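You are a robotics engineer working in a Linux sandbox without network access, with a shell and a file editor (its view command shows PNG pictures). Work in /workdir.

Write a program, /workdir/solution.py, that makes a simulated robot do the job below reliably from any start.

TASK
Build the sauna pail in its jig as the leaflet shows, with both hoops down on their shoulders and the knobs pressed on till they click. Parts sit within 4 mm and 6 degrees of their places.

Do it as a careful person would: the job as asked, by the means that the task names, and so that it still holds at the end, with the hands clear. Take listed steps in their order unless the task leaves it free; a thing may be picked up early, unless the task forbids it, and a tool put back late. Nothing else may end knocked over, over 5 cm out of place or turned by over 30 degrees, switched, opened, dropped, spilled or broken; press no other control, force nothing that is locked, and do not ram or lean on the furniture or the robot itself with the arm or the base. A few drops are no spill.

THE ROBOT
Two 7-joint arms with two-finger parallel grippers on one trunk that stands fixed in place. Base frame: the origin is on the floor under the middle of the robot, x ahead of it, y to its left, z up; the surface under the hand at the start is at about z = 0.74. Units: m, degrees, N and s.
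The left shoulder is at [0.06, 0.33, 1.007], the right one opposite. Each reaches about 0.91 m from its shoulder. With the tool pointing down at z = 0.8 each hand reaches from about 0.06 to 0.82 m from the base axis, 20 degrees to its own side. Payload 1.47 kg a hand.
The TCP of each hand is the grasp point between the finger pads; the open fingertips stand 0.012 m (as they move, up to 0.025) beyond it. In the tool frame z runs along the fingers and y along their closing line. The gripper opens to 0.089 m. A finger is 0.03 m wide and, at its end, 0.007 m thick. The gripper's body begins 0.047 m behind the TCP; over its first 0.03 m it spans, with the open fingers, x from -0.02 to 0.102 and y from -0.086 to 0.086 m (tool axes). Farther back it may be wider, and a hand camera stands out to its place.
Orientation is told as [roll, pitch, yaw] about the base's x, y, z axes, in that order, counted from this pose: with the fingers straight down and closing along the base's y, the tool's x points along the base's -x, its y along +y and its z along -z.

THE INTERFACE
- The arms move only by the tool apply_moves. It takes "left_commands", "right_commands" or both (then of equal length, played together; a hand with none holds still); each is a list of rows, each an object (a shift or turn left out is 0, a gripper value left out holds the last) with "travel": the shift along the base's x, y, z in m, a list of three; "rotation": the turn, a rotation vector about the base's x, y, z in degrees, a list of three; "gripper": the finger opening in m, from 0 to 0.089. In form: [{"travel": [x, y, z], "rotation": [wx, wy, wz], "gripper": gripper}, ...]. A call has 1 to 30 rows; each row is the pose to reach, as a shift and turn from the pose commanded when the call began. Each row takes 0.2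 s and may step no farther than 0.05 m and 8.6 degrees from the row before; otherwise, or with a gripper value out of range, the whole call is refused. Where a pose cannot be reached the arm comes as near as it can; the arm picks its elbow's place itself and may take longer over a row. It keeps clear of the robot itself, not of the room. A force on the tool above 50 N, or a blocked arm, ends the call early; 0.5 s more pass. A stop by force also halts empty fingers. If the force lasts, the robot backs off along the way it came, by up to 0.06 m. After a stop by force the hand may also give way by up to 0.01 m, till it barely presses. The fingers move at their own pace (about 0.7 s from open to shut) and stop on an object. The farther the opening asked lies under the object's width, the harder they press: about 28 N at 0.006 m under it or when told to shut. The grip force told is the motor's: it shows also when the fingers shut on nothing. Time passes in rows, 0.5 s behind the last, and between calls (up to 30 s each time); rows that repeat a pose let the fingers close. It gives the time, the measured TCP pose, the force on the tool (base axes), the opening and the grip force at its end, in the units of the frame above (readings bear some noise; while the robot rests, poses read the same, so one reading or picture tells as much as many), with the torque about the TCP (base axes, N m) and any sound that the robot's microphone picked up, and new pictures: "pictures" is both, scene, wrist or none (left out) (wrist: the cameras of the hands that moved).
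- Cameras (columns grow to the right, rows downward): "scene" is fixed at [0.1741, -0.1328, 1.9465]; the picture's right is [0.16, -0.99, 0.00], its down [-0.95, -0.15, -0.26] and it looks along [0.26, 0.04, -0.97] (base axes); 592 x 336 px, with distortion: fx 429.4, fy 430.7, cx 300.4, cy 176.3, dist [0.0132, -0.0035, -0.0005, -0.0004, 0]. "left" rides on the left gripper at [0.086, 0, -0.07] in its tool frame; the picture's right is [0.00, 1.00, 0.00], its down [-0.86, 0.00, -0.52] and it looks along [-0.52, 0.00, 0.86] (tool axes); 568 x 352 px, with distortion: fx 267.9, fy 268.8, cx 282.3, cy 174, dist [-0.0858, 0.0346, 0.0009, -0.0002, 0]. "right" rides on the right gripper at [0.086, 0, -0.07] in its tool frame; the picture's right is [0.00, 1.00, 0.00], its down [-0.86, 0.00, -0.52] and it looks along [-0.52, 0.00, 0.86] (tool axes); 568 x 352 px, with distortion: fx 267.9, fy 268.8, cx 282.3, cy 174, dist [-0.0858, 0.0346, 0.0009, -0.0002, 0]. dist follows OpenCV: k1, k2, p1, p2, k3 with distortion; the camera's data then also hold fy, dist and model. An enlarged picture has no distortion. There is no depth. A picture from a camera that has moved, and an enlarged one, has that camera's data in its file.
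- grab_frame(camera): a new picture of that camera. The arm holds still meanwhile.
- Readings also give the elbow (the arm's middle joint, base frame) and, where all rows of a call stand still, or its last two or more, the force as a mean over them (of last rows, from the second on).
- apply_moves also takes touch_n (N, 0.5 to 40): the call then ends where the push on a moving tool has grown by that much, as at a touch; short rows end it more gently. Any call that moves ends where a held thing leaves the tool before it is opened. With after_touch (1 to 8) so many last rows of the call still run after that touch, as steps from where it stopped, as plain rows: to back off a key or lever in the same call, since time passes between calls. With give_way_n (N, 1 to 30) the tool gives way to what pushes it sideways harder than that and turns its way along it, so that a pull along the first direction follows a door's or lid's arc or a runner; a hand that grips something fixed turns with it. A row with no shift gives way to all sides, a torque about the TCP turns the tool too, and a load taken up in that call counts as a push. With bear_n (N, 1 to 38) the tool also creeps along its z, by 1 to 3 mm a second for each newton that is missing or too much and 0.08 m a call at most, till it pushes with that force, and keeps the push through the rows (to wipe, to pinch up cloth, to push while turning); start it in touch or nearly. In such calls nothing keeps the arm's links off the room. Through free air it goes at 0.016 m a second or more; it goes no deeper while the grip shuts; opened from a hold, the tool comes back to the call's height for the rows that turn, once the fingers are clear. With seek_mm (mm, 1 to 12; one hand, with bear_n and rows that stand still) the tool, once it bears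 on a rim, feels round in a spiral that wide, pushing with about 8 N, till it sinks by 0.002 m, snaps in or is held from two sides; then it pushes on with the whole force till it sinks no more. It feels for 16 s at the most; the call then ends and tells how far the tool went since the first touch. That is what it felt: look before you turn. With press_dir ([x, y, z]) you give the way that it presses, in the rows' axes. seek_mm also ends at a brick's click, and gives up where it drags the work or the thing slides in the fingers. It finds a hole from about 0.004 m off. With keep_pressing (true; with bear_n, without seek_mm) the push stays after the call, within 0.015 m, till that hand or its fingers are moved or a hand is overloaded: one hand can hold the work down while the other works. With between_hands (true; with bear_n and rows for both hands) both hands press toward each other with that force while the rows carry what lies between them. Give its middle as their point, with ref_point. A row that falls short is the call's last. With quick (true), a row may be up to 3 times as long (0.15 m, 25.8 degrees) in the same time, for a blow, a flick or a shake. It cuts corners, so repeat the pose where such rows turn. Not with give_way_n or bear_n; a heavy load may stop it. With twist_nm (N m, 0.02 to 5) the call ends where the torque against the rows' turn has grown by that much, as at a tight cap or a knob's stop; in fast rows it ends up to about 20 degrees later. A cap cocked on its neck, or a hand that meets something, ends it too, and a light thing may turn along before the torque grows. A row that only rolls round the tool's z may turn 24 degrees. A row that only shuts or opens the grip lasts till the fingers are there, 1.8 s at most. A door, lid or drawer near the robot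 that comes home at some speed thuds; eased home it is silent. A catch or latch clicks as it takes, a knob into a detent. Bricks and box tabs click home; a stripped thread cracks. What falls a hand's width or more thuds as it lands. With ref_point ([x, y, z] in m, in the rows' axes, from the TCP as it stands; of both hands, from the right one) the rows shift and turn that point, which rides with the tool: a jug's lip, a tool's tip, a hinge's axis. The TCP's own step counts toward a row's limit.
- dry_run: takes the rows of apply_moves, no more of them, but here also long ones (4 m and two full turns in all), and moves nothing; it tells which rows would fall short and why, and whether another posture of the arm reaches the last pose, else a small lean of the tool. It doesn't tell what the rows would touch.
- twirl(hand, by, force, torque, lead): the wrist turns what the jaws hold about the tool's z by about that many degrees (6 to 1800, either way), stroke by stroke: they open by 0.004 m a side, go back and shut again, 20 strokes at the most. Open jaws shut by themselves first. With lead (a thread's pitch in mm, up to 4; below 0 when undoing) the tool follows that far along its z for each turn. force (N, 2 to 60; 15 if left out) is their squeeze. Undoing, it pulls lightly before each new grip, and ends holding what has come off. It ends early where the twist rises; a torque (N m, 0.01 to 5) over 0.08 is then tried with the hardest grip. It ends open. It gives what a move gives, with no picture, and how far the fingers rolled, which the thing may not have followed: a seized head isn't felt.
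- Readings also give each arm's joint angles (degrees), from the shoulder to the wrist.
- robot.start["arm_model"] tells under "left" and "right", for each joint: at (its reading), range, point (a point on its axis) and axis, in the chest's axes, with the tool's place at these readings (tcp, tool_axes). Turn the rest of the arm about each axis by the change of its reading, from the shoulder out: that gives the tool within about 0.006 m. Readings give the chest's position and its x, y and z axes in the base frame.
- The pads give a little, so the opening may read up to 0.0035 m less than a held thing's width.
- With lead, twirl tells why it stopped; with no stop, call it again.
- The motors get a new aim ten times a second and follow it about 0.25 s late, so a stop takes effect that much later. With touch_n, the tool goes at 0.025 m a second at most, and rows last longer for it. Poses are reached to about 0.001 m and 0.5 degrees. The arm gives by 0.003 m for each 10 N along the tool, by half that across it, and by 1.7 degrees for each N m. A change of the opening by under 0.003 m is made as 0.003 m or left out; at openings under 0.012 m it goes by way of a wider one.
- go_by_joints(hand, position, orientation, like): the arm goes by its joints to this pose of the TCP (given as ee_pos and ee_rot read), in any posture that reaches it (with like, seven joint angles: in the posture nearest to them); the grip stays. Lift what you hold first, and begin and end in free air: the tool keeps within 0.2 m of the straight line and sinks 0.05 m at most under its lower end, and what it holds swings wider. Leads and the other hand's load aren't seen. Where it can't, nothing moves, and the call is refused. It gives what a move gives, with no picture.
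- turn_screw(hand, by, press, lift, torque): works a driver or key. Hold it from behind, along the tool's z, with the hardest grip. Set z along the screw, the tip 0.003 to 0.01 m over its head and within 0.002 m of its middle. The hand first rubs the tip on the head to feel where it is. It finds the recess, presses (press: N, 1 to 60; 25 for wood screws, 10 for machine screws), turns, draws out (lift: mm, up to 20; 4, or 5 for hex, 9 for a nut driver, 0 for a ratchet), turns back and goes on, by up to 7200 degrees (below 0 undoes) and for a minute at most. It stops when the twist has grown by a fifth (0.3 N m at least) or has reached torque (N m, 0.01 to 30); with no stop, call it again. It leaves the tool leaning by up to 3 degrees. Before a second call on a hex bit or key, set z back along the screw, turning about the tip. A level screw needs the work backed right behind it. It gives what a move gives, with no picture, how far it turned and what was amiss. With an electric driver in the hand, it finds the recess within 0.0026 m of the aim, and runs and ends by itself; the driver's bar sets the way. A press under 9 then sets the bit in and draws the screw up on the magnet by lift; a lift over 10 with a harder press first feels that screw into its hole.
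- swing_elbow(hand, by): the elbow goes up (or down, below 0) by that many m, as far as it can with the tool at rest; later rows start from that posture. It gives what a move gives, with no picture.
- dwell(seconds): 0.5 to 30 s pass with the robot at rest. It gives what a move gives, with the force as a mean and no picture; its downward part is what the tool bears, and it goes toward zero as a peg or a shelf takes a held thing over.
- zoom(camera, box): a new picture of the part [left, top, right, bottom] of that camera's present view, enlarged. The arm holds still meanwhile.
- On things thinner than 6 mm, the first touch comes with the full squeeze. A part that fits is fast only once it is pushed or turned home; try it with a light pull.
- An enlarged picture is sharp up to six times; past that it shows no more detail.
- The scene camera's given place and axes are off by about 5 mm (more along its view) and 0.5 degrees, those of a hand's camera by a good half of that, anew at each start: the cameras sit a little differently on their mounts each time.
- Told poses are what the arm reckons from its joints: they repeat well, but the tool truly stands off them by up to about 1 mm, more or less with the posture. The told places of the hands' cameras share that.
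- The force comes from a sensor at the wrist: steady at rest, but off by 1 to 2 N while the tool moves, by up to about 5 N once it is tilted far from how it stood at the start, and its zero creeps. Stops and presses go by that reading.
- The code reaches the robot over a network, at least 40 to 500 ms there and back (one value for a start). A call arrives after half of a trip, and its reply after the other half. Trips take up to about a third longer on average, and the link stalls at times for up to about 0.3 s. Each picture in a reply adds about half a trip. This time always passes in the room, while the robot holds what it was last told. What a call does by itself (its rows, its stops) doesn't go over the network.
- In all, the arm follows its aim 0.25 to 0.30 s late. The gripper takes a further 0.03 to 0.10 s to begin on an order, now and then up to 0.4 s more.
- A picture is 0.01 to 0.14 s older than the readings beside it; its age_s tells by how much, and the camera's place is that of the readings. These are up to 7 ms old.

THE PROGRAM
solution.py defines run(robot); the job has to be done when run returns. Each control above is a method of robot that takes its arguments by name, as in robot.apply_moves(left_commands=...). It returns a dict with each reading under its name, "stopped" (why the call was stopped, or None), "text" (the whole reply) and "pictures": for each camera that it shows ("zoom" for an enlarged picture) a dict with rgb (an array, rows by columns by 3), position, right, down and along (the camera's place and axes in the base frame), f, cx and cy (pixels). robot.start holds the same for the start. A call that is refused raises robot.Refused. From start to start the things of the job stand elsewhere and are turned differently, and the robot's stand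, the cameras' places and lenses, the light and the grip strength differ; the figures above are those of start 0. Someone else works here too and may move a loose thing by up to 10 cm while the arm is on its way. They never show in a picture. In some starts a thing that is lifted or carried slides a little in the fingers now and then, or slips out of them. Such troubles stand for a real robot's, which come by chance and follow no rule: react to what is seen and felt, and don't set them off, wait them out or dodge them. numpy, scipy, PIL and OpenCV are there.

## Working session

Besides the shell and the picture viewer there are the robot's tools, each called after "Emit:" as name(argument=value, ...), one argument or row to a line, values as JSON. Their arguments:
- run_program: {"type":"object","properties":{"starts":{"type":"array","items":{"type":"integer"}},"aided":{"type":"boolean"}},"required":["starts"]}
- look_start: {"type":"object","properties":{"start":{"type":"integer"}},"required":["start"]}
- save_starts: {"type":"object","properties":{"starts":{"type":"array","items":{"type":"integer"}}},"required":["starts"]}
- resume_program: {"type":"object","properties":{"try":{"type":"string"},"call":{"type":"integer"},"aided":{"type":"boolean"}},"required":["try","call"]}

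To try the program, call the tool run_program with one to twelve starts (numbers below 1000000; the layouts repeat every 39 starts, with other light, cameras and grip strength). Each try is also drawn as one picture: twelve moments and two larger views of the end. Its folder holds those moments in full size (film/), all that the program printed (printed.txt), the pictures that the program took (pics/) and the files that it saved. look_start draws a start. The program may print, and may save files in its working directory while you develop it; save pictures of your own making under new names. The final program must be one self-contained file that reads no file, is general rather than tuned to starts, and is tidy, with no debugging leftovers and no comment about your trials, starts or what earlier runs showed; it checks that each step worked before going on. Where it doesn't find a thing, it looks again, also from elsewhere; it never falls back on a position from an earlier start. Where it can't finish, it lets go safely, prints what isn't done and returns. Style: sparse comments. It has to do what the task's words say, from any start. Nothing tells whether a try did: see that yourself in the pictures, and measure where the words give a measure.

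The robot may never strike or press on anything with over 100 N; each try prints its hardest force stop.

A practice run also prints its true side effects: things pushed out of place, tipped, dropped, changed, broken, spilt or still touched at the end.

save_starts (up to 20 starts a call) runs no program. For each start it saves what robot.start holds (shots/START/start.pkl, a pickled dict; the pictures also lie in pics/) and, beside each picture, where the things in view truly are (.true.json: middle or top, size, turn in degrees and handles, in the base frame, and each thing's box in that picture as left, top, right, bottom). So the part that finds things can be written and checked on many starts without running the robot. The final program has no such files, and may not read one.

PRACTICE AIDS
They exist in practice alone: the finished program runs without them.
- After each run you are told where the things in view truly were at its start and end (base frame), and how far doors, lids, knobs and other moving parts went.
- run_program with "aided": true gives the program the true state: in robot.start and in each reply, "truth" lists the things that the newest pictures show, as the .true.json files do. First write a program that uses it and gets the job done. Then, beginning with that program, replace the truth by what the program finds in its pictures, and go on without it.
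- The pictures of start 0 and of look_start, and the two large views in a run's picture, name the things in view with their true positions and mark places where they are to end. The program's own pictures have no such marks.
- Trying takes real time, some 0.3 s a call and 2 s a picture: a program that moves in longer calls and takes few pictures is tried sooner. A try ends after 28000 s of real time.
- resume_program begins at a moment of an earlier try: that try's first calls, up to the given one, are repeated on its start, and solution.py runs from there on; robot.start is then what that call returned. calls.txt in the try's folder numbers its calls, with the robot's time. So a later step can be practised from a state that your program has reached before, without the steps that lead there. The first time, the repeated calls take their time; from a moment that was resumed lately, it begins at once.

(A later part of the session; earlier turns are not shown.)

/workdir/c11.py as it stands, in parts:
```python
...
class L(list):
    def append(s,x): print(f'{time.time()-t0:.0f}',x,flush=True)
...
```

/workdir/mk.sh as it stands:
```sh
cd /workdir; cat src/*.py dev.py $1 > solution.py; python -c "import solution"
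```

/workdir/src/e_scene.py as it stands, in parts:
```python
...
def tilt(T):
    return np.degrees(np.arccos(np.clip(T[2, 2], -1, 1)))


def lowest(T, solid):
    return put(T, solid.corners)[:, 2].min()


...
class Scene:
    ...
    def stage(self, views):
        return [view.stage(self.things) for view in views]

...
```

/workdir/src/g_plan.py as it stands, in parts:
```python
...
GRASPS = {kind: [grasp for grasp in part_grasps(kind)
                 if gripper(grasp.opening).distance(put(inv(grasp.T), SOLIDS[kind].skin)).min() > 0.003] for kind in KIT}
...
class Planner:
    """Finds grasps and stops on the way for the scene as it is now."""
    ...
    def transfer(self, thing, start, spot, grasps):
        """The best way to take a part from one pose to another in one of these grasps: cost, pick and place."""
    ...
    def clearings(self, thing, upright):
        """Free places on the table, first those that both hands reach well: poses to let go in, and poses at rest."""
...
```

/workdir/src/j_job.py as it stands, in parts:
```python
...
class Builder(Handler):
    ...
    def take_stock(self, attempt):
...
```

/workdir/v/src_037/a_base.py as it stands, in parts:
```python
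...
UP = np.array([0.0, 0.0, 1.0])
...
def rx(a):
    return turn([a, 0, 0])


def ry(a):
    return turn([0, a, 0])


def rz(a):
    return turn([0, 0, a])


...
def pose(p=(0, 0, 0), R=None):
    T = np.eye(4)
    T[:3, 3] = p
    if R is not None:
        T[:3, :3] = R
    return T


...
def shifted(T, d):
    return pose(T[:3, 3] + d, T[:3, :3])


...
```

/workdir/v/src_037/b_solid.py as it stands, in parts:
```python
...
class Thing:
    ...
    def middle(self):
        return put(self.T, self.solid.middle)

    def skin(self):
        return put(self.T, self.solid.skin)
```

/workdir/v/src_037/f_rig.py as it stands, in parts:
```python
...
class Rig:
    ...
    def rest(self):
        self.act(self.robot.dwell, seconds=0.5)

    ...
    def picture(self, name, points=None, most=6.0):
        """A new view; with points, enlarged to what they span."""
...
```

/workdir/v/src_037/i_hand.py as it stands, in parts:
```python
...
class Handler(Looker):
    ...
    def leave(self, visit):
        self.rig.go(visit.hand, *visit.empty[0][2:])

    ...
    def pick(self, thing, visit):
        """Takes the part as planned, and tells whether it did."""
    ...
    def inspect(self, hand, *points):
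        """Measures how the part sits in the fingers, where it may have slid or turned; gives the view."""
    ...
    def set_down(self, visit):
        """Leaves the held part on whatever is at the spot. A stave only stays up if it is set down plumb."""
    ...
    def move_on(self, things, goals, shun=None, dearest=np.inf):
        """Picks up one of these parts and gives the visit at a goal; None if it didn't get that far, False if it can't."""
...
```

```bash
cd /workdir && cat src/g_plan.py
```

```text
# ---------------------------------------------------------------- planning

CEILING = TABLE + 0.26      # above this, nothing on the table is in the way
STAND_OFF = pose(-0.05 * UP)
ELBOW_ROOM = 0.13
TOPPLING = [pose(R=ry(-lean)) for lean in (20, 40, 60, 75)]       # a stave falls inward if it falls


class Grasp:
    """A tool pose in a part's frame. Only a final grasp will do for fitting the part."""

    def __init__(self, tip, direction, closing, width, cost=0.0, final=False):
        self.width, self.cost, self.final, self.by_edges = width * MM, cost, final, abs(closing[1]) > 0.5
        self.opening = self.width + 0.014 * bool(width)
        R = np.array([np.cross(closing, direction), closing, direction]).T
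        self.T = pose(np.array(tip) * MM - fingertip(self.width) * R[:, 2], R)

    def holds(self, opening):
        return max(self.width - 0.004, 0.001) < opening < self.width + 0.004


def stave_grasps(kind):
    lean, centre, width = ry(-LEAN), (2.6, 0, 113.5), 11.6
    sections = [(72, -2.0, 12.3, 35.6), (106, -3.0, 8.5, 33.9), (48, -1.3, 13.7, 36.2), (16, -0.4, 16.6, 37.6)]
    if kind == 'tall':
        lean, centre, width = np.eye(3), (PEG_X, 0, 162), 9.0
        sections.append((150, -3.3, 5.2, 24.6))
    for side, angle in itertools.product((1, -1), (0, 5, -5, 10, -10, 20, -20, 32, -32, 45, -45, 60, -60, 80, -80)):
        direction = lean @ rx(angle) @ -UP
        tip = centre + 11.5 * direction - [0, 9 * np.sin(np.radians(angle)), 0]
        yield Grasp(tip, direction, side * lean[:, 0], width, abs(angle) / 25, abs(angle) < 40)
    for z, inner, outer, width in sections:
        cost = 2 + abs(z - 72) / 30
        for side, way, angle in itertools.product((1, -1), (1, -1), (42, 54, 70, 90, 115)):
            direction = ry(-LEAN) @ rx(way * angle) @ -UP
            tip = [(inner + outer) / 2, 0, z] + 3 * direction
            yield Grasp(tip, direction, side * ry(-LEAN)[:, 0], outer - inner, cost + 0.5)
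        for side, way, angle in itertools.product((1, -1), (1, -1), (15, 30, 42, 54, 70, 90, 110, 130)):
            direction = ry(way * angle) @ -UP
            corner = 15.5 * abs(direction[2])
            x = inner + 1.6 + corner if way > 0 else outer + 0.7 - corner
            x = x if angle > 20 else outer - 2
            slide = (outer - 2 - x) / np.tan(np.radians(way * angle)) if 20 < angle else 0
            if angle > 20 or z > 100:
                yield Grasp((x, 0, z - slide), direction, (0, side, 0), width, cost)


def part_grasps(kind):
    if kind in STAVES:
        yield from stave_grasps(kind)
    elif kind in HOOPS:
        for side in (1, -1):
            yield Grasp((HOOP_RADIUS[kind] - 0.7, 0, 7), -UP, (side, 0, 0), 3.6, 0, True)
    else:
        slides = {0: 0, 20: 0.7, -20: 0.7, 55: 2, -55: 2} if kind == 'bar' else {0: 0, 8: 1.5, -8: 1.5}
        for (x, cost), angle in itertools.product(slides.items(), (0, 12, -12, 25, -25)):
            tip = x, 0, 2.5 + 14 * abs(np.sin(np.radians(angle)))
            yield Grasp(tip, ry(angle) @ -UP, (0, 1, 0), 22, cost + abs(angle) / 10, cost < 2)
    if kind == 'bar':
        for x, side in itertools.product((0, 40, -40), (1, -1)):
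            yield Grasp((x, 2, BAR_HEIGHT / 2), (0, -1, 0), side * UP, BAR_HEIGHT, 3 + abs(x) / 40)
    if kind == 'knob':
        for way, angle in itertools.product((1, -1), (45, 57, 123, 135)):
            yield Grasp((0, 0, 7.5), ry(way * angle) @ -UP, (0, 1, 0), 22, 4)


def hoop_presses(kind):
    """The shut fingers on a hoop's edge, leaning away from the staves."""
    for side, lean in itertools.product((1, -1), (15, 25)):
        edge = [HOOP_RADIUS[kind] - 2.3, 0, HOOP_HEIGHT + 1]
        yield Grasp(edge + ry(lean) @ [15.5, 0, 0], ry(lean) @ -UP, (0, side, 0), 0)


def touches(thing, along):
    """The shut fingers on the middle of a lying part's top."""
    skin, middle = thing.skin(), thing.middle[:2]
    top = [*middle, skin[np.linalg.norm(skin[:, :2] - middle, axis=1) < 0.008, 2].max()]
    corners = np.array(oblong(-15.5, 15.5, -7, 7, 0)) * MM
    for yaw, roll, pitch in itertools.product((0, 90, 180, 270), (0, 15, -15, 28, -28), (0, 25, -25)):
        R = rz(heading(along)) @ turn([roll, pitch, 0]) @ rz(yaw) @ DOWN
        tips = corners @ R.T
        tip = top - tips[tips[:, 2] < tips[:, 2].min() + MM].mean(0)
        R = thing.T[:3, :3].T @ R
        yield Grasp(put(inv(thing.T), tip) / MM, R[:, 2], R[:, 1], 0, (abs(roll) + abs(pitch)) / 20)


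GRASPS = {kind: [grasp for grasp in part_grasps(kind)
                 if gripper(grasp.opening).distance(put(inv(grasp.T), SOLIDS[kind].skin)).min() > 0.003] for kind in KIT}
PRESSES = {kind: list(hoop_presses(kind)) for kind in HOOPS}
PRESSES['knob'] = [Grasp((0, 0, KNOB_HEIGHT + 8), ry(lean) @ -UP, (0, 1, 0), 0, abs(lean) / 3) for lean in (0, 10, -10)]


def stances(kind, upright):
    """Ways to leave a part on the table: its turn and height when it is let go, and its turn at rest."""
    if kind in STAVES:
        lying = ry(-88.4), ry(93.5), ry(90) @ rz(102.9), ry(90) @ rz(-102.9)
        return [(ry(-1.3), 0, np.eye(3))] if upright else [(R, 0, R) for R in lying]
    if kind == 'knob':
        return [(R, height, R) for R in [np.eye(3) if upright else ry(-90)] for height in (0, 0.006)]
    return [(np.eye(3), 0, np.eye(3))] + [(rx(47), 0, np.eye(3))] * (kind == 'bar')


def alike(kind, T):
    """The poses in which a part looks the same, or into which the shutting fingers roll a stave that lies on edge."""
    if kind in STAVES and abs(T[2, 1]) > 0.9:
        return [T, flipped(Thing(kind, T), rz(-np.degrees(np.arctan(T[2, 0] / T[2, 1])))).T]
    if kind == 'knob' and 45 < tilt(T) < 135:
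        T = pose(T[:3, 3], frame_about(T[:3, 2]))
    return [T @ pose(R=rz(yaw)) for yaw in range(0, 360, {'short': 360, 'tall': 360, 'bar': 180}.get(kind, 20))]


class Obstacles:
    """Points on the things around, each with the gap that should be kept from it and the overlap that it bears."""

    def __init__(self, scene, things):
        self.table, rows = scene.table, [np.zeros((0, 5))]
        for thing in things:
            if thing in scene.built:
                want, give = (0.002, 0.002) if thing.kind == 'short' else (0.004, 0.0012)
            elif thing.kind == 'leaflet':
                want, give = 0.02, -0.002
            elif thing.kind in STAVES and tilt(thing.T) < 60:
                want, give = 0.009, -0.001
            else:
                want, give = 0.003, 0.0
            points = thing.skin()
            rows.append(np.c_[points, np.tile([want, give], (len(points), 1))])
        rows = np.concatenate(rows)
        self.rows = rows[np.argsort(rows[:, 2])]

    def room(self, solid, poses):
        """One where the solid is well clear in all these poses, zero or less where it touches."""
        room = 1.0
        for T in poses:
            corners = put(T, solid.corners)
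            low, high = corners.min(0) - 0.015, corners.max(0) + 0.015
            rows = self.rows[np.searchsorted(self.rows[:, 2], low[2]):]
            rows = rows[(rows[:, 0] > low[0]) & (rows[:, 0] < high[0]) & (rows[:, 1] > low[1]) & (rows[:, 1] < high[1])]
            if len(rows):
                room = min(room, ((solid.distance(put(inv(T), rows[:, :3])) + rows[:, 4]) / rows[:, 3]).min())
        return room

    def clear_of_arm(self, arm, q):
        _, joints, _ = arm.forward(q)
        points = np.r_[spread(joints[0, 3], joints[0, 4], 0.03), spread(joints[0, 4], joints[0, 6], 0.03)]
        rows = self.rows[np.searchsorted(self.rows[:, 2], points[:, 2].min() - 0.075):, :3]
        return points[:, 2].min() > self.table + 0.09 and not (len(rows) and cKDTree(points).query(rows)[0].min() < 0.075)


class Visit:
    """A hand at a part: the ways from there to free air, with and without the part, and the postures at their ends."""

    def __init__(self, hand, grasp, spot, q, cost):
        self.hand, self.grasp, self.spot, self.q, self.cost = hand, grasp, spot, q, cost
        self.tool, self.opening, self.rest = spot @ grasp.T, grasp.opening, spot
        self.empty = self.loaded = None
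        self.checked = False


class Planner:
    """Finds grasps and stops on the way for the scene as it is now."""

    def __init__(self, arms, scene, shun=None):
        self.arms, self.scene, self.shun = arms, scene, shun
        self.visited, self.obstacles, self.cleared = {}, {}, {}

    def around(self, thing, loose_only=False):
        if (thing, loose_only) not in self.obstacles:
            others = [t for t in self.scene.things if t is not thing and not (loose_only and t not in self.scene.loose)]
            self.obstacles[thing, loose_only] = Obstacles(self.scene, others)
        return self.obstacles[thing, loose_only]

    def apart(self, hand, T):
        """By how much the gripper keeps clear of the trunk and both arms' columns."""
        corners = put(T, gripper(0.05).corners)
        trunk = np.maximum(corners[:, 0] - 0.1, np.abs(corners[:, 1]) - 0.33).min()
        return min(trunk, *(np.linalg.norm((corners - arm.point[0])[:, :2], axis=1).min() - (0.125 if name == hand else 0.19)
                            for name, arm in self.arms.items()))

    def lane(self, hand, corners, q, outline):
        """The way on from these tool poses, straight up until the outline clears the ceiling; and the posture there."""
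        arm, T = self.arms[hand], corners[-1]
        points = put(T, outline)
        pivot, gate, rise = points[points[:, 2] < points[:, 2].min() + 0.005].mean(0), T, 0.0
        for _ in range(2):
            rise += max(CEILING - put(gate, outline)[:, 2].min(), 0)
            gate = arm.eased(shifted(T, rise * UP), pivot + rise * UP)
        top = next((top for top in (shifted(T, h * UP) for h in np.linspace(rise, 0, 27)) if arm.stretch(top) < REACH), T)
        way = corners + [top, gate]
        postures, ok = arm.inverse(np.array(way), q)
        smooth = np.abs(postures - q)[:, 4].max() < 60 and (postures[:, 5] * np.sign(q[5])).min() > 8
        if ok.all() and smooth and arm.slack(postures).min() > 7 and min(self.apart(hand, T) for T in way) > -0.005:
            return way, postures[-1]

    def visits(self, hand, thing, spot, grasps):
        """For each grasp that the hand can take on the part at this spot, its visits."""
        known = self.visited.setdefault((hand, thing, spot.tobytes()), {})
        new = [grasp for grasp in grasps if grasp not in known]
        known.update({grasp: [] for grasp in new})
        floor = self.scene.table - (0.003 if spot is thing.T else 0.001)
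        options = [(grasp, T) for T in alike(thing.kind, spot) for grasp in new
                   if (T @ grasp.T)[2, 2] < -0.42 and lowest(T @ grasp.T, gripper(grasp.width)) > floor]
        if options:
            arm, obstacles = self.arms[hand], self.around(thing)
            tools = np.array([T @ grasp.T for grasp, T in options])
            for (grasp, T), tool, q, ok in zip(options, tools, *arm.postures(tools)):
                if ok and arm.slack(q) > 9 and abs(q[5]) > 12 and q[3] > 35 and self.apart(hand, tool) > 0:
                    room = min(obstacles.room(gripper(opening), [tool]) for opening in (grasp.opening, grasp.width))
                    if room > 0:
                        strain = max(0, 55 - q[3]) / 15 + max(0, 20 - arm.slack(q)) / 10 + 2 * (1 + tool[2, 2])
                        strain += max(0, 1 - self.apart(hand, tool) / 0.05)
                        strain += sum(6 * np.exp(-a / 12) for d, a in (gap(tool, B) for B in self.scene.blocked) if d < 0.03)
                        known[grasp].append(Visit(hand, grasp, T, q, 6 * (1 - room) ** 2 + strain))
        return {grasp: known[grasp] for grasp in grasps if known[grasp]}

    def passable(self, visit, thing):
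        """Works out a visit's lanes, and what their narrowness adds to its cost."""
        if not visit.checked:
            visit.checked = True
            room = self.empty_room(visit, thing)
            if room > 0 and visit.grasp.width:
                room = min(room, self.loaded_room(visit, thing))
            visit.cost += 3 * (1 - room) ** 2 if room > 0 else np.inf
        return visit.cost < np.inf

    def empty_room(self, visit, thing):
        arm, obstacles, tool = self.arms[visit.hand], self.around(thing), visit.tool
        hand = gripper(visit.grasp.opening)
        lane = self.lane(visit.hand, [tool, arm.eased(tool @ STAND_OFF)], visit.q, hand.corners)
        room = obstacles.room(hand, polyline(lane[0], 0.012, 9)) if lane and obstacles.clear_of_arm(arm, visit.q) else 0
        if room > 0:
            visit.empty, way = lane, polyline(lane[0][:2], 0.012, 9)
            for opening in visit.grasp.opening + np.array([0.008, 0.016]):
                if obstacles.room(gripper(opening), way) >= 1 and lowest(tool, gripper(opening)) > self.scene.table:
                    visit.opening = opening
        return room

    def loaded_room(self, visit, thing):
        obstacles, loose = self.around(thing), self.around(thing, loose_only=True)
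        tool, hand, held = visit.tool, gripper(visit.grasp.width), inv(visit.grasp.T)
        corners = [tool, self.arms[visit.hand].eased(shifted(tool, 0.03 * UP))]
        visit.loaded = self.lane(visit.hand, corners, visit.q, np.r_[hand.corners, put(held, thing.solid.corners)])
        if not visit.loaded:
            return 0
        way, lifted = polyline(visit.loaded[0], 0.012, 9)[1:], polyline(visit.loaded[0][1:], 0.025, 9)
        touching = max(0, 0.4 - loose.room(thing.solid, [visit.spot]))
        return min(obstacles.room(hand, way), obstacles.room(thing.solid, [T @ held for T in lifted]) + 1,
                   loose.room(thing.solid, [T @ held for T in way]) + touching)

    def reachable(self, thing, spot, grasps):
        return any(self.passable(visit, thing) for hand in HANDS
                   for visits in self.visits(hand, thing, spot, grasps).values() for visit in visits)

    def transfer(self, thing, start, spot, grasps):
        """The best way to take a part from one pose to another in one of these grasps: cost, pick and place."""
        options = []
        for hand in HANDS:
            picks = self.visits(hand, thing, start, grasps)
            hopeful = [grasp for grasp in picks if min(visit.cost for visit in picks[grasp]) < np.inf]
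            for grasp, places in self.visits(hand, thing, spot, hopeful).items():
                options += [(grasp.cost + a.cost + b.cost, a, b) for a in picks[grasp] for b in places]
        best = None
        for cost, a, b in sorted(options, key=lambda option: option[0]):
            if cost == np.inf or best and cost > best[0] - 0.3:
                break
            if self.passable(b, thing) and self.passable(a, thing):
                cost = a.grasp.cost + a.cost + b.cost
                best = (cost, a, b) if not best or cost < best[0] else best
        return best

    def clearings(self, thing, upright):
        """Free places on the table, first those that both hands reach well: poses to let go in, and poses at rest."""
        if (thing, upright) in self.cleared:
            return self.cleared[thing, upright]
        scene, solid, spots = self.scene, thing.solid, self.cleared.setdefault((thing, upright), [])
        points = put(scene.jig, grid((-0.2, 0.25), (-0.62, 0.63), 0.0, 0.02).reshape(-1, 3))
        free = cKDTree(self.around(thing).rows[:, :2]).query(points[:, :2], distance_upper_bound=0.2)[0]
        free = np.minimum(free, scene.inset(points) - 0.05) * (np.linalg.norm(points - scene.jig[:3, 3], axis=1) > 0.12)
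        reach = np.array([np.linalg.norm((points - arm.point[0])[:, :2], axis=1) for arm in self.arms.values()])
        worth = np.minimum(free, solid.radius + 0.04) - 0.2 * np.maximum(reach.max(0) - 0.58, 0)
        worth[(free < 0.035) | (reach.min(0) < 0.27) | self.shunned(thing, points)] = -1

        def on_table(point, R):
            T = pose(point - R @ solid.middle, R)
            return shifted(T, (scene.table - lowest(T, solid)) * UP)

        while worth.max() > -1 and len(spots) < 100 * len(stances(thing.kind, upright)):
            point = points[worth.argmax()]
            worth[np.linalg.norm(points - point, axis=1) < 0.07] = -1
            for (R, height, resting), yaw in itertools.product(stances(thing.kind, upright), range(0, 360, 45)):
                T, rest = shifted(on_table(point, rz(yaw) @ R), height * UP), on_table(point, rz(yaw) @ resting)
                poses = [T, rest] + [rest @ fall for fall in TOPPLING if upright and thing.kind in STAVES]
                if not (yaw and upright and thing.kind in (*HOOPS, 'knob')) \
                        and scene.inset(put(poses[-1], solid.corners)).min() > 0.01 and self.around(thing).room(solid, poses) >= 1:
                    spots.append((T, rest))
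        return spots

    def props(self, thing):
        """Places to stand a stave where the jig's rim or a rack keeps it from tipping over."""
        walls = [(self.scene.jig, k * PITCH, RIM_RADIUS, 0) for k in range(14) if thing.kind == 'tall']
        walls += [(rack.T, yaw, RACK_SIDE, y) for rack in self.scene.fixtures if rack.kind == 'rack'
                  for yaw in (90, -90) for y in (-116, 23, 116)]
        spots = [T @ pose(R=rz(yaw)) @ pose(np.array([x + 2.3, y, 0]) * MM) for T, yaw, x, y in walls]
        return [(T, T) for T in spots if not self.shunned(thing, T[:3, 3]) and self.around(thing).room(thing.solid, [T]) > 0.3
                and self.around(thing, loose_only=True).room(thing.solid, [T]) >= 1]

    def shunned(self, thing, points):
        return bool(self.shun) and cKDTree(self.shun.skin()).query(points)[0] < ELBOW_ROOM + thing.solid.radius

    def route(self, thing, start, goals, stops):
        """The first transfer of a way to one of the goals with this many stops.

        The last stop is upright. A stave that is let go by its edges may tip over there, so it is better off at a prop.
        """
        grasps = GRASPS[thing.kind]
        if stops == 0:
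            ways = [self.transfer(thing, start, goal, [grasp for grasp in grasps if grasp.final]) for goal in goals]
            return min(filter(None, ways), key=lambda way: way[0], default=None) if goals else (0,)
        if not self.reachable(thing, start, grasps):
            return None
        tippy = thing.kind in STAVES and stops == 1
        props = self.props(thing) if tippy else []
        best, tried = None, 0
        for k, (spot, rest) in enumerate(props + self.clearings(thing, stops == 1)):
            way = self.transfer(thing, start, spot, grasps)
            cost = way and way[0] + (0.5 if k < len(props) else 4 * (tippy and way[1].grasp.by_edges))
            if way and (not best or cost < best[0]):
                onward = self.route(thing, rest, goals, stops - 1)
                if onward and (not best or cost + onward[0] < best[0]):
                    best, way[2].rest = (cost + onward[0], *way[1:]), rest
            tried += bool(best) and k >= len(props)
            if tried > 24 / stops:
                break
        return best

    def choose(self, things, goals):
        """Of these parts the one that is easiest to bring nearer to a goal: cost, stops, part, pick and place."""
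        finals = [grasp for thing in things[:1] for grasp in GRASPS[thing.kind] if grasp.final]
        if goals and not any(self.reachable(thing, goal, finals) for goal in goals for thing in things[:2]):
            return None
        options = []
        for stops in range(0 if goals else 1, 3):
            for thing in things:
                way = self.route(thing, thing.T, goals, stops)
                if way:
                    options.append((way[0] + 5 * stops + 10 * max(0, 0.3 - thing.quality), stops, thing, *way[1:]))
                if stops and options and min(option[0] for option in options) < 5 * stops + 5:
                    break
            if options and min(option[0] for option in options) < 5 * stops + 9:
                break
        return min(options, key=lambda option: option[0], default=None)

    def movable(self, thing, start):
        return any(self.route(thing, start, [], stops) for stops in (1, 2))

    def in_the_way(self, thing, goals):
        """The loose parts without which this one could be taken, or at least slid."""
        def among(things):
            return Planner(self.arms, self.scene.variant(things))

        others = sorted((t for t in self.scene.loose if t is not thing), key=lambda t: -np.linalg.norm(t.middle - thing.middle))
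        for free in (lambda kept: among(kept).choose([thing], goals), lambda kept: among(kept).drag(thing)):
            kept = [thing]
            if free(kept):
                for other in others:
                    kept += [other] if free(kept + [other]) else []
                return [other for other in others if other not in kept]
        return []

    def drag(self, thing):
        """How to slide a lying part to where it can be picked up: the visit, and the tool's way along the table."""
        along = thing.T[:3, 0 if thing.kind == 'bar' else 2]
        if thing.kind not in (*STAVES, 'bar') or abs(along[2]) > 0.5 or self.movable(thing, thing.T):
            return None
        obstacles, loose, grasps = self.around(thing), self.around(thing, loose_only=True), list(touches(thing, along))
        along, options = unit(along * [1, 1, 0]), []
        shifts = itertools.product(np.arange(-4, 5) * 0.035, (0, 0.016, -0.016, 0.035, -0.035, 0.06, -0.06))
        for a, b in sorted(shifts, key=lambda shift: np.hypot(*shift))[1:]:
            steps = [0, a * along, a * along + b * np.cross(UP, along)]
            way = polyline([shifted(thing.T, step) for step in steps], 0.01, 9)
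            if self.scene.inset(put(way[-1], thing.solid.middle)) < 0.035 \
                    or obstacles.room(thing.solid, way) < min(obstacles.room(thing.solid, way[:1]), 0) - 1 \
                    or loose.room(thing.solid, way) < min(loose.room(thing.solid, way[:1]), 0.5) - 0.1:
                continue
            slide = self.transfer(thing, thing.T, way[-1], grasps)
            if slide and gap(slide[1].tool, slide[2].tool)[1] < 1:
                tools = [shifted(slide[1].tool, step) for step in steps]
                lift = self.transfer(thing, way[-1], way[-1], GRASPS[thing.kind])
                if lift and obstacles.room(gripper(0), polyline(tools, 0.01, 9)) > 0.3:
                    options.append((slide[0] + lift[0] + 20 * np.hypot(a, b), way[-1], slide[1], tools))
        for _, end, visit, tools in sorted(options, key=lambda option: option[0])[:6]:
            if self.movable(thing, end):
                return visit, tools
```

```bash
cd /workdir && echo "RESUME=('038_start273',1060)" > x5.py && sh mk.sh x5.py && tail -3 solution.py
```

```text
    try: b.build()
    finally: b.finish()
RESUME=('038_start273',1060)
```

Emit:
resume_program(
  try="038_start273",
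  call=1058,
  aided=true,
)

```text
start 273: the program ran to its end; ended at 2141 s after 108 calls; force stops 0; side effects: none; picture: runs/039_start273/film.png
truly, at the start (base frame, m): tall brown stave middle [0.476, -0.493, 0.839], turned 58.0 degrees; short pale stave middle [0.68, -0.079, 0.802], turned -25.0 degrees; short pale stave middle [0.357, -0.452, 0.802], turned 122.0 degrees; short pale stave middle [0.462, -0.21, 0.802], turned -79.0 degrees; short pale stave middle [0.417, -0.315, 0.802], turned -9.0 degrees; short pale stave middle [0.342, -0.19, 0.802], turned -174.0 degrees; short pale stave middle [0.35, -0.336, 0.802], turned 171.0 degrees; tall brown stave middle [0.378, 0.203, 0.839], turned -157.0 degrees; short pale stave middle [0.696, 0.096, 0.802], turned -33.0 degrees; short pale stave middle [0.447, 0.032, 0.802], turned -160.0 degrees; short pale stave middle [0.384, 0.007, 0.802], turned -48.0 degrees; short pale stave middle [0.507, 0.2, 0.757], turned -125.0 degrees; short pale stave middle [0.413, -0.161, 0.802], turned -41.0 degrees; short pale stave middle [0.597, 0.032, 0.802], turned 43.0 degrees; wide copper hoop middle [0.589, 0.319, 0.748], turned 30.0 degrees; narrow copper hoop middle [0.713, -0.446, 0.748], turned -4.0 degrees
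truly, at the end (base frame, m): tall brown stave middle [0.531, -0.155, 0.849], turned -89.0 degrees; short pale stave middle [0.472, -0.128, 0.812], turned -141.0 degrees; short pale stave middle [0.471, -0.032, 0.812], turned 142.0 degrees; short pale stave middle [0.588, -0.031, 0.812], turned 39.0 degrees; short pale stave middle [0.603, -0.061, 0.812], turned 13.0 degrees; short pale stave middle [0.562, -0.011, 0.813], turned 65.0 degrees; short pale stave middle [0.498, -0.148, 0.812], turned -115.0 degrees; tall brown stave middle [0.53, -0.004, 0.849], turned 90.0 degrees; short pale stave middle [0.604, -0.095, 0.812], turned -12.0 degrees; short pale stave middle [0.59, -0.126, 0.812], turned -37.0 degrees; short pale stave middle [0.497, -0.011, 0.812], turned 116.0 degrees; short pale stave middle [0.456, -0.097, 0.812], turned -166.0 degrees; short pale stave middle [0.564, -0.147, 0.812], turned -64.0 degrees; short pale stave middle [0.456, -0.063, 0.812], turned 168.0 degrees; wide copper hoop middle [0.529, -0.079, 0.788], turned 170.0 degrees; narrow copper hoop middle [0.53, -0.08, 0.854], turned -129.0 degrees
[]
The pail is built.
clock 2141.1 cpu 16 MB 401
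```

```bash
cd /workdir && cut -c1-200 runs/039_start273/dev.txt; echo "RESUME=('038_start279',1049)" > x5.py && sh mk.sh x5.py
```

```text
@1060 stock stock 18 built; missing [] []
@1110  knob stops 0 right [ 0.444 -0.392  0.749] tilt 0 tool 0 0 w 22 0.0 0.0 0.0 to [ 0.53  -0.149  0.939]
  bore 1.4
  pick 0.74 2.65 [0.0006 0.    ]
  grip 0.0218 [-0.49  0.35 -0.34] [0.0007 0.4473]
  held 0.36 0 [ 0.1  0.  -0.2] [-0.  -0.4  0. ]
  target 0.53 [ 0.7  0.3 -0. ]
  lower True [ 0.2 -0.1  3.2]
  placed 0.3 [ 0.2 -0.4  0.2] [ 0.3 -0.1  0. ]
@1138 press   target 0.44 [ 0.4  0.4 -0. ]
    [0.6 0.4 9.5] [-0.4  0.4  0.4] 0.0 None
    [-0.2 -0.2  9.1] [0.  0.7 4.5] 0.0 None
    [1.1 0.6 9.2] [-0.6  0.5  7. ] 0.0 None
    [ 0.4 -0.2  9. ] [-0.1  0.8  9.3] 0.0 None
    [0.7 0.6 8.9] [-0.5  0.7 13.5] 0.0 None
    [0.1 0.7 7.8] [-0.2  1.1 14.9] 0.0 snap
@1155 examine examined [('t', 0.53, 2.64, [0.2, -0.4, 0.5]), ('t', 0.53, 2.65, [-0.1, 0.2, 0.5]), ('s', 0.34, 2.35, [1.3, 0.3, -1.0]), ('s', 0.41, 2.59, [0.2, 0.7, -1.1]), ('s', 0.22, 1.78, [1.6, -0.5
The pail is built.
```

View /workdir/runs/039_start273/film.png

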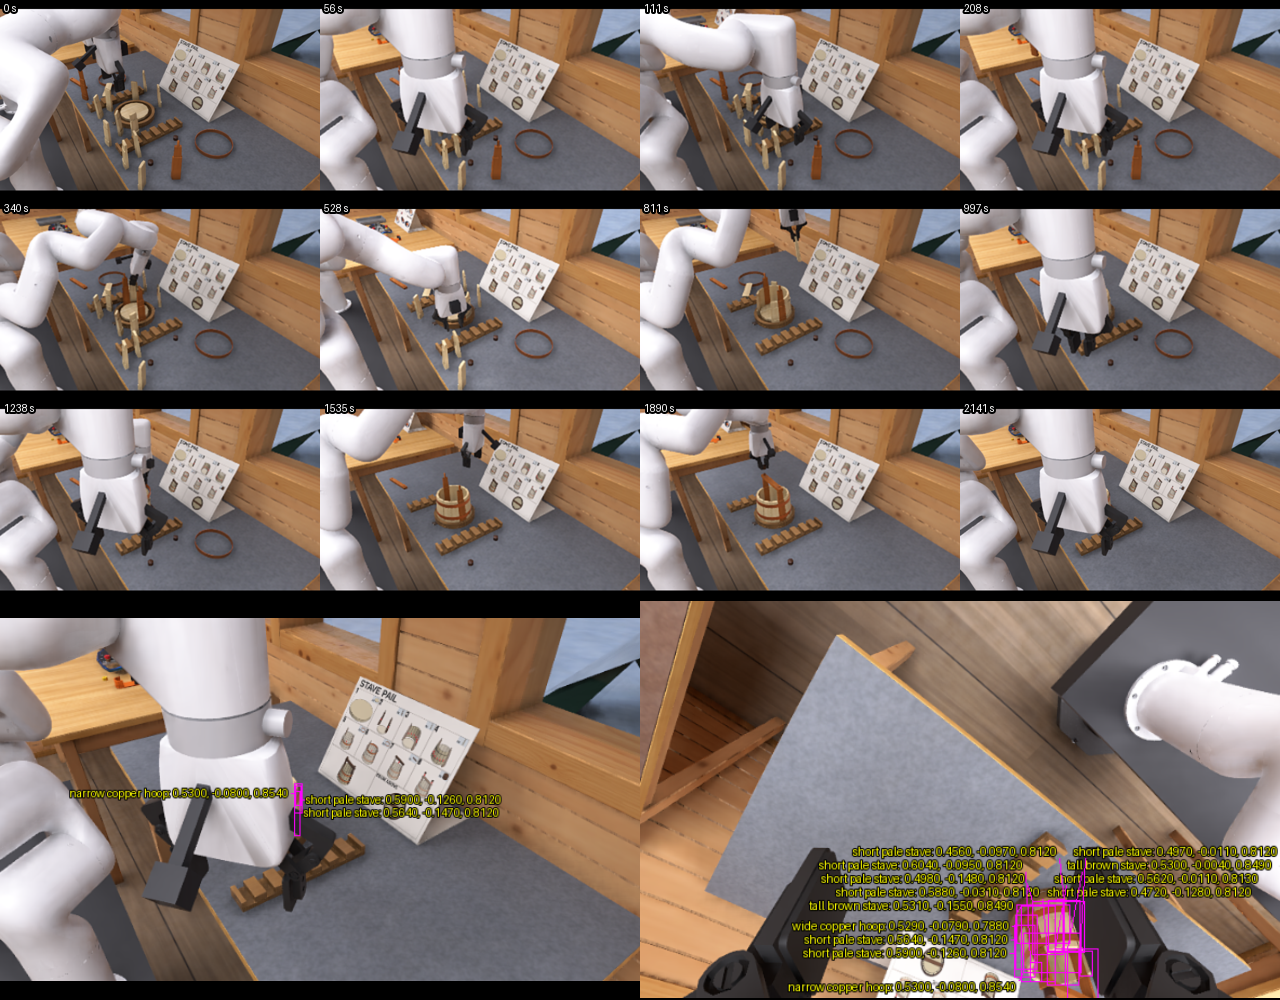

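```bash
cd /workdir && cat > x6.py <<'E'

def MAIN(b):
    S,rig=b.scene,b.rig
    b.take_stock(0)
    def put_as(t,R,h=0):
        P=Planner(rig.arm,S);ws=[]
        for j,(sp,_) in enumerate(P.clearings(t,True)[:24:2]):
            for yaw in range(0,360,45):
                T=pose(sp[:3,3],rz(yaw)@R);T=shifted(T,(S.table-lowest(T,t.solid)+h)*UP)
                w=P.transfer(t,t.T,T,GRASPS['knob'])
                if w: ws.append((w[0],j,yaw,w))
        if not ws:
            print('no way',h);return put_as(t,R,0.006) if not h else t
        _,a,p=min(ws)[3];print('lay',round(tilt(p.spot)),h)
        if not b.pick(t,a): return t
        t=b.set_down(p);t.quality=0.4;S.loose.append(t);b.leave(p);return t
    k=[t for t in S.loose if t.kind=='knob']
    put_as(k[0],ry(-90))
    t=put_as(k[1],ry(-90))
    for _ in range(3):
        if tilt(t.T)<170: t=put_as(t,rx(180))
    b.take_stock(1)
    for kn in [t for t in S.loose if t.kind=='knob']:
        goal=pose([*kn.middle[:2],S.table])
        print('KNOB',kn.middle.round(3),round(tilt(kn.T)))
        for _ in range(8):
            v=b.move_on([kn],[goal])
            if v:
                b.inspect(v.hand);kn=b.set_down(v);S.loose.append(kn);rig.rest();w=rig.picture(v.hand,kn.skin());b.note('final',w.stage(S.things));b.leave(v);print('DONE');break
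            if v is False: print('CANNOT');break
            if kn not in S.loose: kn=S.loose[-1]
E
sh mk.sh x6.py
```

```text
(no output)
```

Emit:
run_program(
  starts=[281,282,287],
  aided=true,
)

```text
start 281: the program ran to its end; ended at 374 s after 191 calls; force stops 0; side effects: none; picture: runs/040_start281/film.png
truly, at the start (base frame, m): tall brown stave middle [0.547, 0.033, 0.839], turned -179.0 degrees; short pale stave middle [0.541, -0.251, 0.802], turned 104.0 degrees; short pale stave middle [0.301, -0.139, 0.802], turned 128.0 degrees; short pale stave middle [0.343, -0.361, 0.802], turned 177.0 degrees; short pale stave middle [0.351, -0.147, 0.802], turned 157.0 degrees; short pale stave middle [0.3, -0.36, 0.802], turned 91.0 degrees; short pale stave middle [0.244, -0.237, 0.802], turned -120.0 degrees; tall brown stave middle [0.587, 0.18, 0.839], turned 86.0 degrees; short pale stave middle [0.589, 0.014, 0.802], turned 25.0 degrees; short pale stave middle [0.256, -0.09, 0.802], turned -111.0 degrees; short pale stave middle [0.275, 0.205, 0.802], turned -158.0 degrees; short pale stave middle [0.554, -0.077, 0.802], turned -158.0 degrees; short pale stave middle [0.3, 0.07, 0.802], turned -132.0 degrees; short pale stave middle [0.281, 0.277, 0.802], turned 135.0 degrees; wide copper hoop middle [0.486, 0.316, 0.748], turned 166.0 degrees; narrow copper hoop middle [0.41, -0.526, 0.748], turned 64.0 degrees
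truly, at the end (base frame, m): tall brown stave middle [0.547, 0.033, 0.839], turned -179.0 degrees; short pale stave middle [0.541, -0.251, 0.802], turned 104.0 degrees; short pale stave middle [0.301, -0.139, 0.802], turned 128.0 degrees; short pale stave middle [0.343, -0.361, 0.802], turned 177.0 degrees; short pale stave middle [0.351, -0.147, 0.802], turned 157.0 degrees; short pale stave middle [0.3, -0.36, 0.802], turned 91.0 degrees; short pale stave middle [0.244, -0.237, 0.802], turned -120.0 degrees; tall brown stave middle [0.587, 0.18, 0.839], turned 86.0 degrees; short pale stave middle [0.589, 0.014, 0.802], turned 25.0 degrees; short pale stave middle [0.256, -0.09, 0.802], turned -111.0 degrees; short pale stave middle [0.275, 0.205, 0.802], turned -158.0 degrees; short pale stave middle [0.554, -0.077, 0.802], turned -158.0 degrees; short pale stave middle [0.3, 0.07, 0.802], turned -132.0 degrees; short pale stave middle [0.281, 0.277, 0.802], turned 135.0 degrees; wide copper hoop middle [0.486, 0.316, 0.748], turned 166.0 degrees; narrow copper hoop middle [0.41, -0.526, 0.748], turned 64.0 degrees
[]
@190  CANNOT
clock 372.2 cpu 56 MB 519

start 282: the program ran to its end; ended at 398 s after 214 calls; force stops 0; side effects: none; picture: runs/040_start282/film.png
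truly, at the start (base frame, m): tall brown stave middle [0.446, -0.147, 0.839], turned 46.0 degrees; short pale stave middle [0.707, -0.31, 0.802], turned -79.0 degrees; short pale stave middle [0.454, -0.476, 0.802], turned 121.0 degrees; short pale stave middle [0.343, -0.371, 0.802], turned -125.0 degrees; short pale stave middle [0.364, -0.013, 0.802], turned 42.0 degrees; short pale stave middle [0.331, -0.424, 0.802], turned 162.0 degrees; short pale stave middle [0.649, -0.152, 0.802], turned 102.0 degrees; tall brown stave middle [0.375, 0.092, 0.839], turned -73.0 degrees; short pale stave middle [0.667, -0.091, 0.802], turned 88.0 degrees; short pale stave middle [0.398, 0.238, 0.802], turned -163.0 degrees; short pale stave middle [0.674, 0.114, 0.802], turned -75.0 degrees; short pale stave middle [0.702, 0.064, 0.802], turned 64.0 degrees; short pale stave middle [0.358, 0.368, 0.802], turned -128.0 degrees; short pale stave middle [0.358, -0.091, 0.802], turned 167.0 degrees; wide copper hoop middle [0.693, 0.363, 0.748], turned -94.0 degrees; narrow copper hoop middle [0.575, -0.388, 0.748], turned -91.0 degrees
truly, at the end (base frame, m): tall brown stave middle [0.446, -0.147, 0.839], turned 46.0 degrees; short pale stave middle [0.707, -0.31, 0.802], turned -79.0 degrees; short pale stave middle [0.454, -0.476, 0.802], turned 121.0 degrees; short pale stave middle [0.343, -0.371, 0.802], turned -125.0 degrees; short pale stave middle [0.364, -0.013, 0.802], turned 42.0 degrees; short pale stave middle [0.331, -0.424, 0.802], turned 162.0 degrees; short pale stave middle [0.649, -0.152, 0.802], turned 102.0 degrees; tall brown stave middle [0.375, 0.092, 0.839], turned -73.0 degrees; short pale stave middle [0.667, -0.091, 0.802], turned 88.0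 degrees; short pale stave middle [0.398, 0.238, 0.802], turned -163.0 degrees; short pale stave middle [0.674, 0.114, 0.802], turned -75.0 degrees; short pale stave middle [0.702, 0.064, 0.802], turned 64.0 degrees; short pale stave middle [0.358, -0.091, 0.802], turned 167.0 degrees; wide copper hoop middle [0.693, 0.363, 0.748], turned -94.0 degrees; narrow copper hoop middle [0.575, -0.388, 0.748], turned -91.0 degrees; pail handle bar middle [0.494, 0.348, 0.747], turned 82.0 degrees
[]
DONE
clock 398.0 cpu 50 MB 518

start 287: the program ran to its end; ended at 196 s after 102 calls; force stops 0; side effects: none; picture: runs/040_start287/film.png
truly, at the start (base frame, m): tall brown stave middle [0.605, -0.276, 0.839], turned -110.0 degrees; short pale stave middle [0.588, -0.167, 0.802], turned -120.0 degrees; short pale stave middle [0.58, 0.072, 0.802], turned -167.0 degrees; short pale stave middle [0.511, -0.267, 0.802], turned 81.0 degrees; short pale stave middle [0.234, -0.107, 0.802], turned 119.0 degrees; short pale stave middle [0.296, -0.139, 0.802], turned 165.0 degrees; short pale stave middle [0.287, -0.497, 0.802], turned -106.0 degrees; tall brown stave middle [0.612, 0.185, 0.839], turned 23.0 degrees; short pale stave middle [0.48, -0.144, 0.802], turned -86.0 degrees; short pale stave middle [0.494, 0.198, 0.802], turned -52.0 degrees; short pale stave middle [0.278, -0.022, 0.802], turned 56.0 degrees; short pale stave middle [0.258, 0.217, 0.802], turned -158.0 degrees; short pale stave middle [0.261, 0.303, 0.802], turned -106.0 degrees; short pale stave middle [0.31, 0.093, 0.802], turned -37.0 degrees; wide copper hoop middle [0.437, 0.339, 0.748], turned 88.0 degrees; narrow copper hoop middle [0.479, -0.447, 0.748], turned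 56.0 degrees
truly, at the end (base frame, m): tall brown stave middle [0.605, -0.276, 0.839], turned -110.0 degrees; short pale stave middle [0.588, -0.167, 0.802], turned -120.0 degrees; short pale stave middle [0.58, 0.072, 0.802], turned -167.0 degrees; short pale stave middle [0.511, -0.267, 0.802], turned 81.0 degrees; short pale stave middle [0.234, -0.107, 0.802], turned 119.0 degrees; short pale stave middle [0.296, -0.139, 0.802], turned 165.0 degrees; short pale stave middle [0.287, -0.497, 0.802], turned -106.0 degrees; tall brown stave middle [0.612, 0.185, 0.839], turned 23.0 degrees; short pale stave middle [0.48, -0.144, 0.802], turned -86.0 degrees; short pale stave middle [0.494, 0.198, 0.802], turned -52.0 degrees; short pale stave middle [0.278, -0.022, 0.802], turned 56.0 degrees; short pale stave middle [0.258, 0.217, 0.802], turned -158.0 degrees; short pale stave middle [0.261, 0.303, 0.802], turned -106.0 degrees; short pale stave middle [0.31, 0.093, 0.802], turned -37.0 degrees; wide copper hoop middle [0.437, 0.339, 0.748], turned 88.0 degrees; narrow copper hoop middle [0.479, -0.447, 0.748], turned 56.0 degrees
nter(visit, visit.loaded)
    ~~~~~~~~~~^^^^^^^^^^^^^^^^^^^^^
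  File "solution.py", line 1829, in enter
    self.travel(visit.hand, lane[0][-1], lane[1])
    ~~~~~~~~~~~^^^^^^^^^^^^^^^^^^^^^^^^^^^^^^^^^^
  File "solution.py", line 1718, in travel
    self.swing(hand, T, q, detours)
    ~~~~~~~~~~^^^^^^^^^^^^^^^^^^^^^
  File "solution.py", line 1733, in swing
    raise Mishap(stopped)
<run_path>.Mishap: stopped (left hand): the held thing left the tool; the commanded pose is now the measured one

clock: 196.2
left_ee_pos: [0.3056, -0.2503, 1.03]
left_ee_rot: [1.2, -22.1, -174.8]
left_ft_force: [0.4, 1.0, 0.7]
left_wrist_torque: [-0.14, -0.06, 0.04]
left_grip_width: 0.0
left_finger_force: 23.0
left_joint angles: [58.0, 45.8, 1.8, 41.3, 19.5, 101.0, 67.2]
left_elbow: [0.189, 0.1199, 1.174]
right_ee_pos: [0.25, -0.6, 1.1503]
right_ee_rot: [-0.1, -0.1, 40.2]
right_ft_force: [-0.6, -0.4, 0.4]
right_wrist_torque: [0.04, -0.1, 0.0]
right_grip_width: 0.0888
right_finger_force: 0.0
right_joint an
[]
  grip 0.0216 [-0.09  0.65  0.16] [0.0008 0.2056]
clock 196.2 cpu 26 MB 519
```

```bash
cd /workdir && for s in 281 282 287; do echo == $s; cut -c1-220 runs/040_start$s/dev.txt; done; ls runs/040_start281/*.jpg runs/040_start282/*.jpg
```

```text
== 281
@0 stock stock 0 built; missing [] []
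lay 90 0
  bore 1.06
  pick 0.54 2.7 [0.0006 0.    ]
  grip 0.0216 [-0.03  0.02  0.1 ] [0.0011 0.346 ]
  lower True [-5.5  0.3  0.3]
no way 0
no way 0.006
no way 0
no way 0.006
no way 0
no way 0.006
no way 0
no way 0.006
@107 stock stock 0 built; missing [] []
KNOB [0.608 0.26  0.749] 0
@157  knob stops 0 left [0.608 0.26  0.749] tilt 0 tool 0 0 w 22 0.0 0.0 0.0 to [0.608 0.26  0.74 ]
  pick 0.55 2.8 [  0.0255 117.4707]
@165  knob stops 0 left [0.608 0.261 0.751] tilt 90 tool 65 25 w 22 1.2 0.2 5.3 to [0.608 0.26  0.74 ]
  pick 0.44 2.68 [0.0013 0.0991]
  grip 0.0216 [-0.26 -0.07 -0.02] [0.0002 0.3679]
  held 0.27 0 [ 1.2 -0.  -1.1] [-0.1 -1.7  0.1]
  lower True [0.  0.2 7.3]
DONE
KNOB [ 0.401 -0.139  0.749] 0
@190  CANNOT
== 282
@0 stock stock 0 built; missing [] []
lay 90 0
  bore 0.96
  pick 0.57 2.51 [0.0022 0.    ]
  grip 0.0221 [1.17 0.99 0.61] [0.0005 0.419 ]
  lower True [-5.7  0.1 -0.3]
no way 0
no way 0.006
no way 0
no way 0.006
no way 0
no way 0.006
no way 0
no way 0.006
@107 stock stock 0 built; missing [] []
KNOB [0.552 0.239 0.749] 0
@157  knob stops 0 left [0.552 0.239 0.749] tilt 0 tool 0 0 w 22 0.0 0.0 0.0 to [0.552 0.239 0.74 ]
  pick 0.5 2.5 [  0.0261 177.2545]
@165  knob stops 0 left [0.552 0.241 0.75 ] tilt 90 tool 65 25 w 22 1.2 0.2 5.3 to [0.552 0.239 0.74 ]
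  pick 0.54 2.65 [0.0011 0.6761]
  grip 0.0216 [2.46 3.59 0.03] [0.0006 0.262 ]
  held 0.33 0 [ 3.1 -0.  -1.8] [-0.1 -4.9  0.1]
  lower True [0.3 0.3 8.1]
DONE
KNOB [ 0.731 -0.167  0.749] 0
@190  knob stops 0 right [ 0.731 -0.167  0.749] tilt 0 tool 0 0 w 22 1.5 1.9 3.4 to [ 0.731 -0.167  0.74 ]
  bore 0.97
  pick 0.66 2.84 [0.0004 0.    ]
  grip 0.0216 [-0.45 -0.33 -0.35] [0.0006 0.3163]
  held 0.36 0 [ 1.1 -0.3 -0.5] [ 0.1 -0.3  0. ]
  lower True [ 1.  -0.3  6.6]
DONE
== 287
@0 stock stock 0 built; missing [] []
lay 90 0
  bore 0.98
  pick 0.65 2.31 [0.0012 0.    ]
  grip 0.0216 [-0.09  0.65  0.16] [0.0008 0.2056]
runs/040_start281/n001_pick.jpg
runs/040_start281/n002_pick.jpg
runs/040_start281/n003_pick.jpg
runs/040_start281/n004_held.jpg
runs/040_start281/n005_final.jpg
runs/040_start282/n001_pick.jpg
runs/040_start282/n002_pick.jpg
runs/040_start282/n003_pick.jpg
runs/040_start282/n004_held.jpg
runs/040_start282/n005_final.jpg
runs/040_start282/n006_pick.jpg
runs/040_start282/n007_held.jpg
runs/040_start282/n008_final.jpg
```

```bash
cd /workdir && sh mk.sh && cp -r src v/src_041 && df -h . | tail -1 && du -sh runs
```

```text
/dev/vda        252G  4.7G   77G   6% /
3.0G	runs
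```

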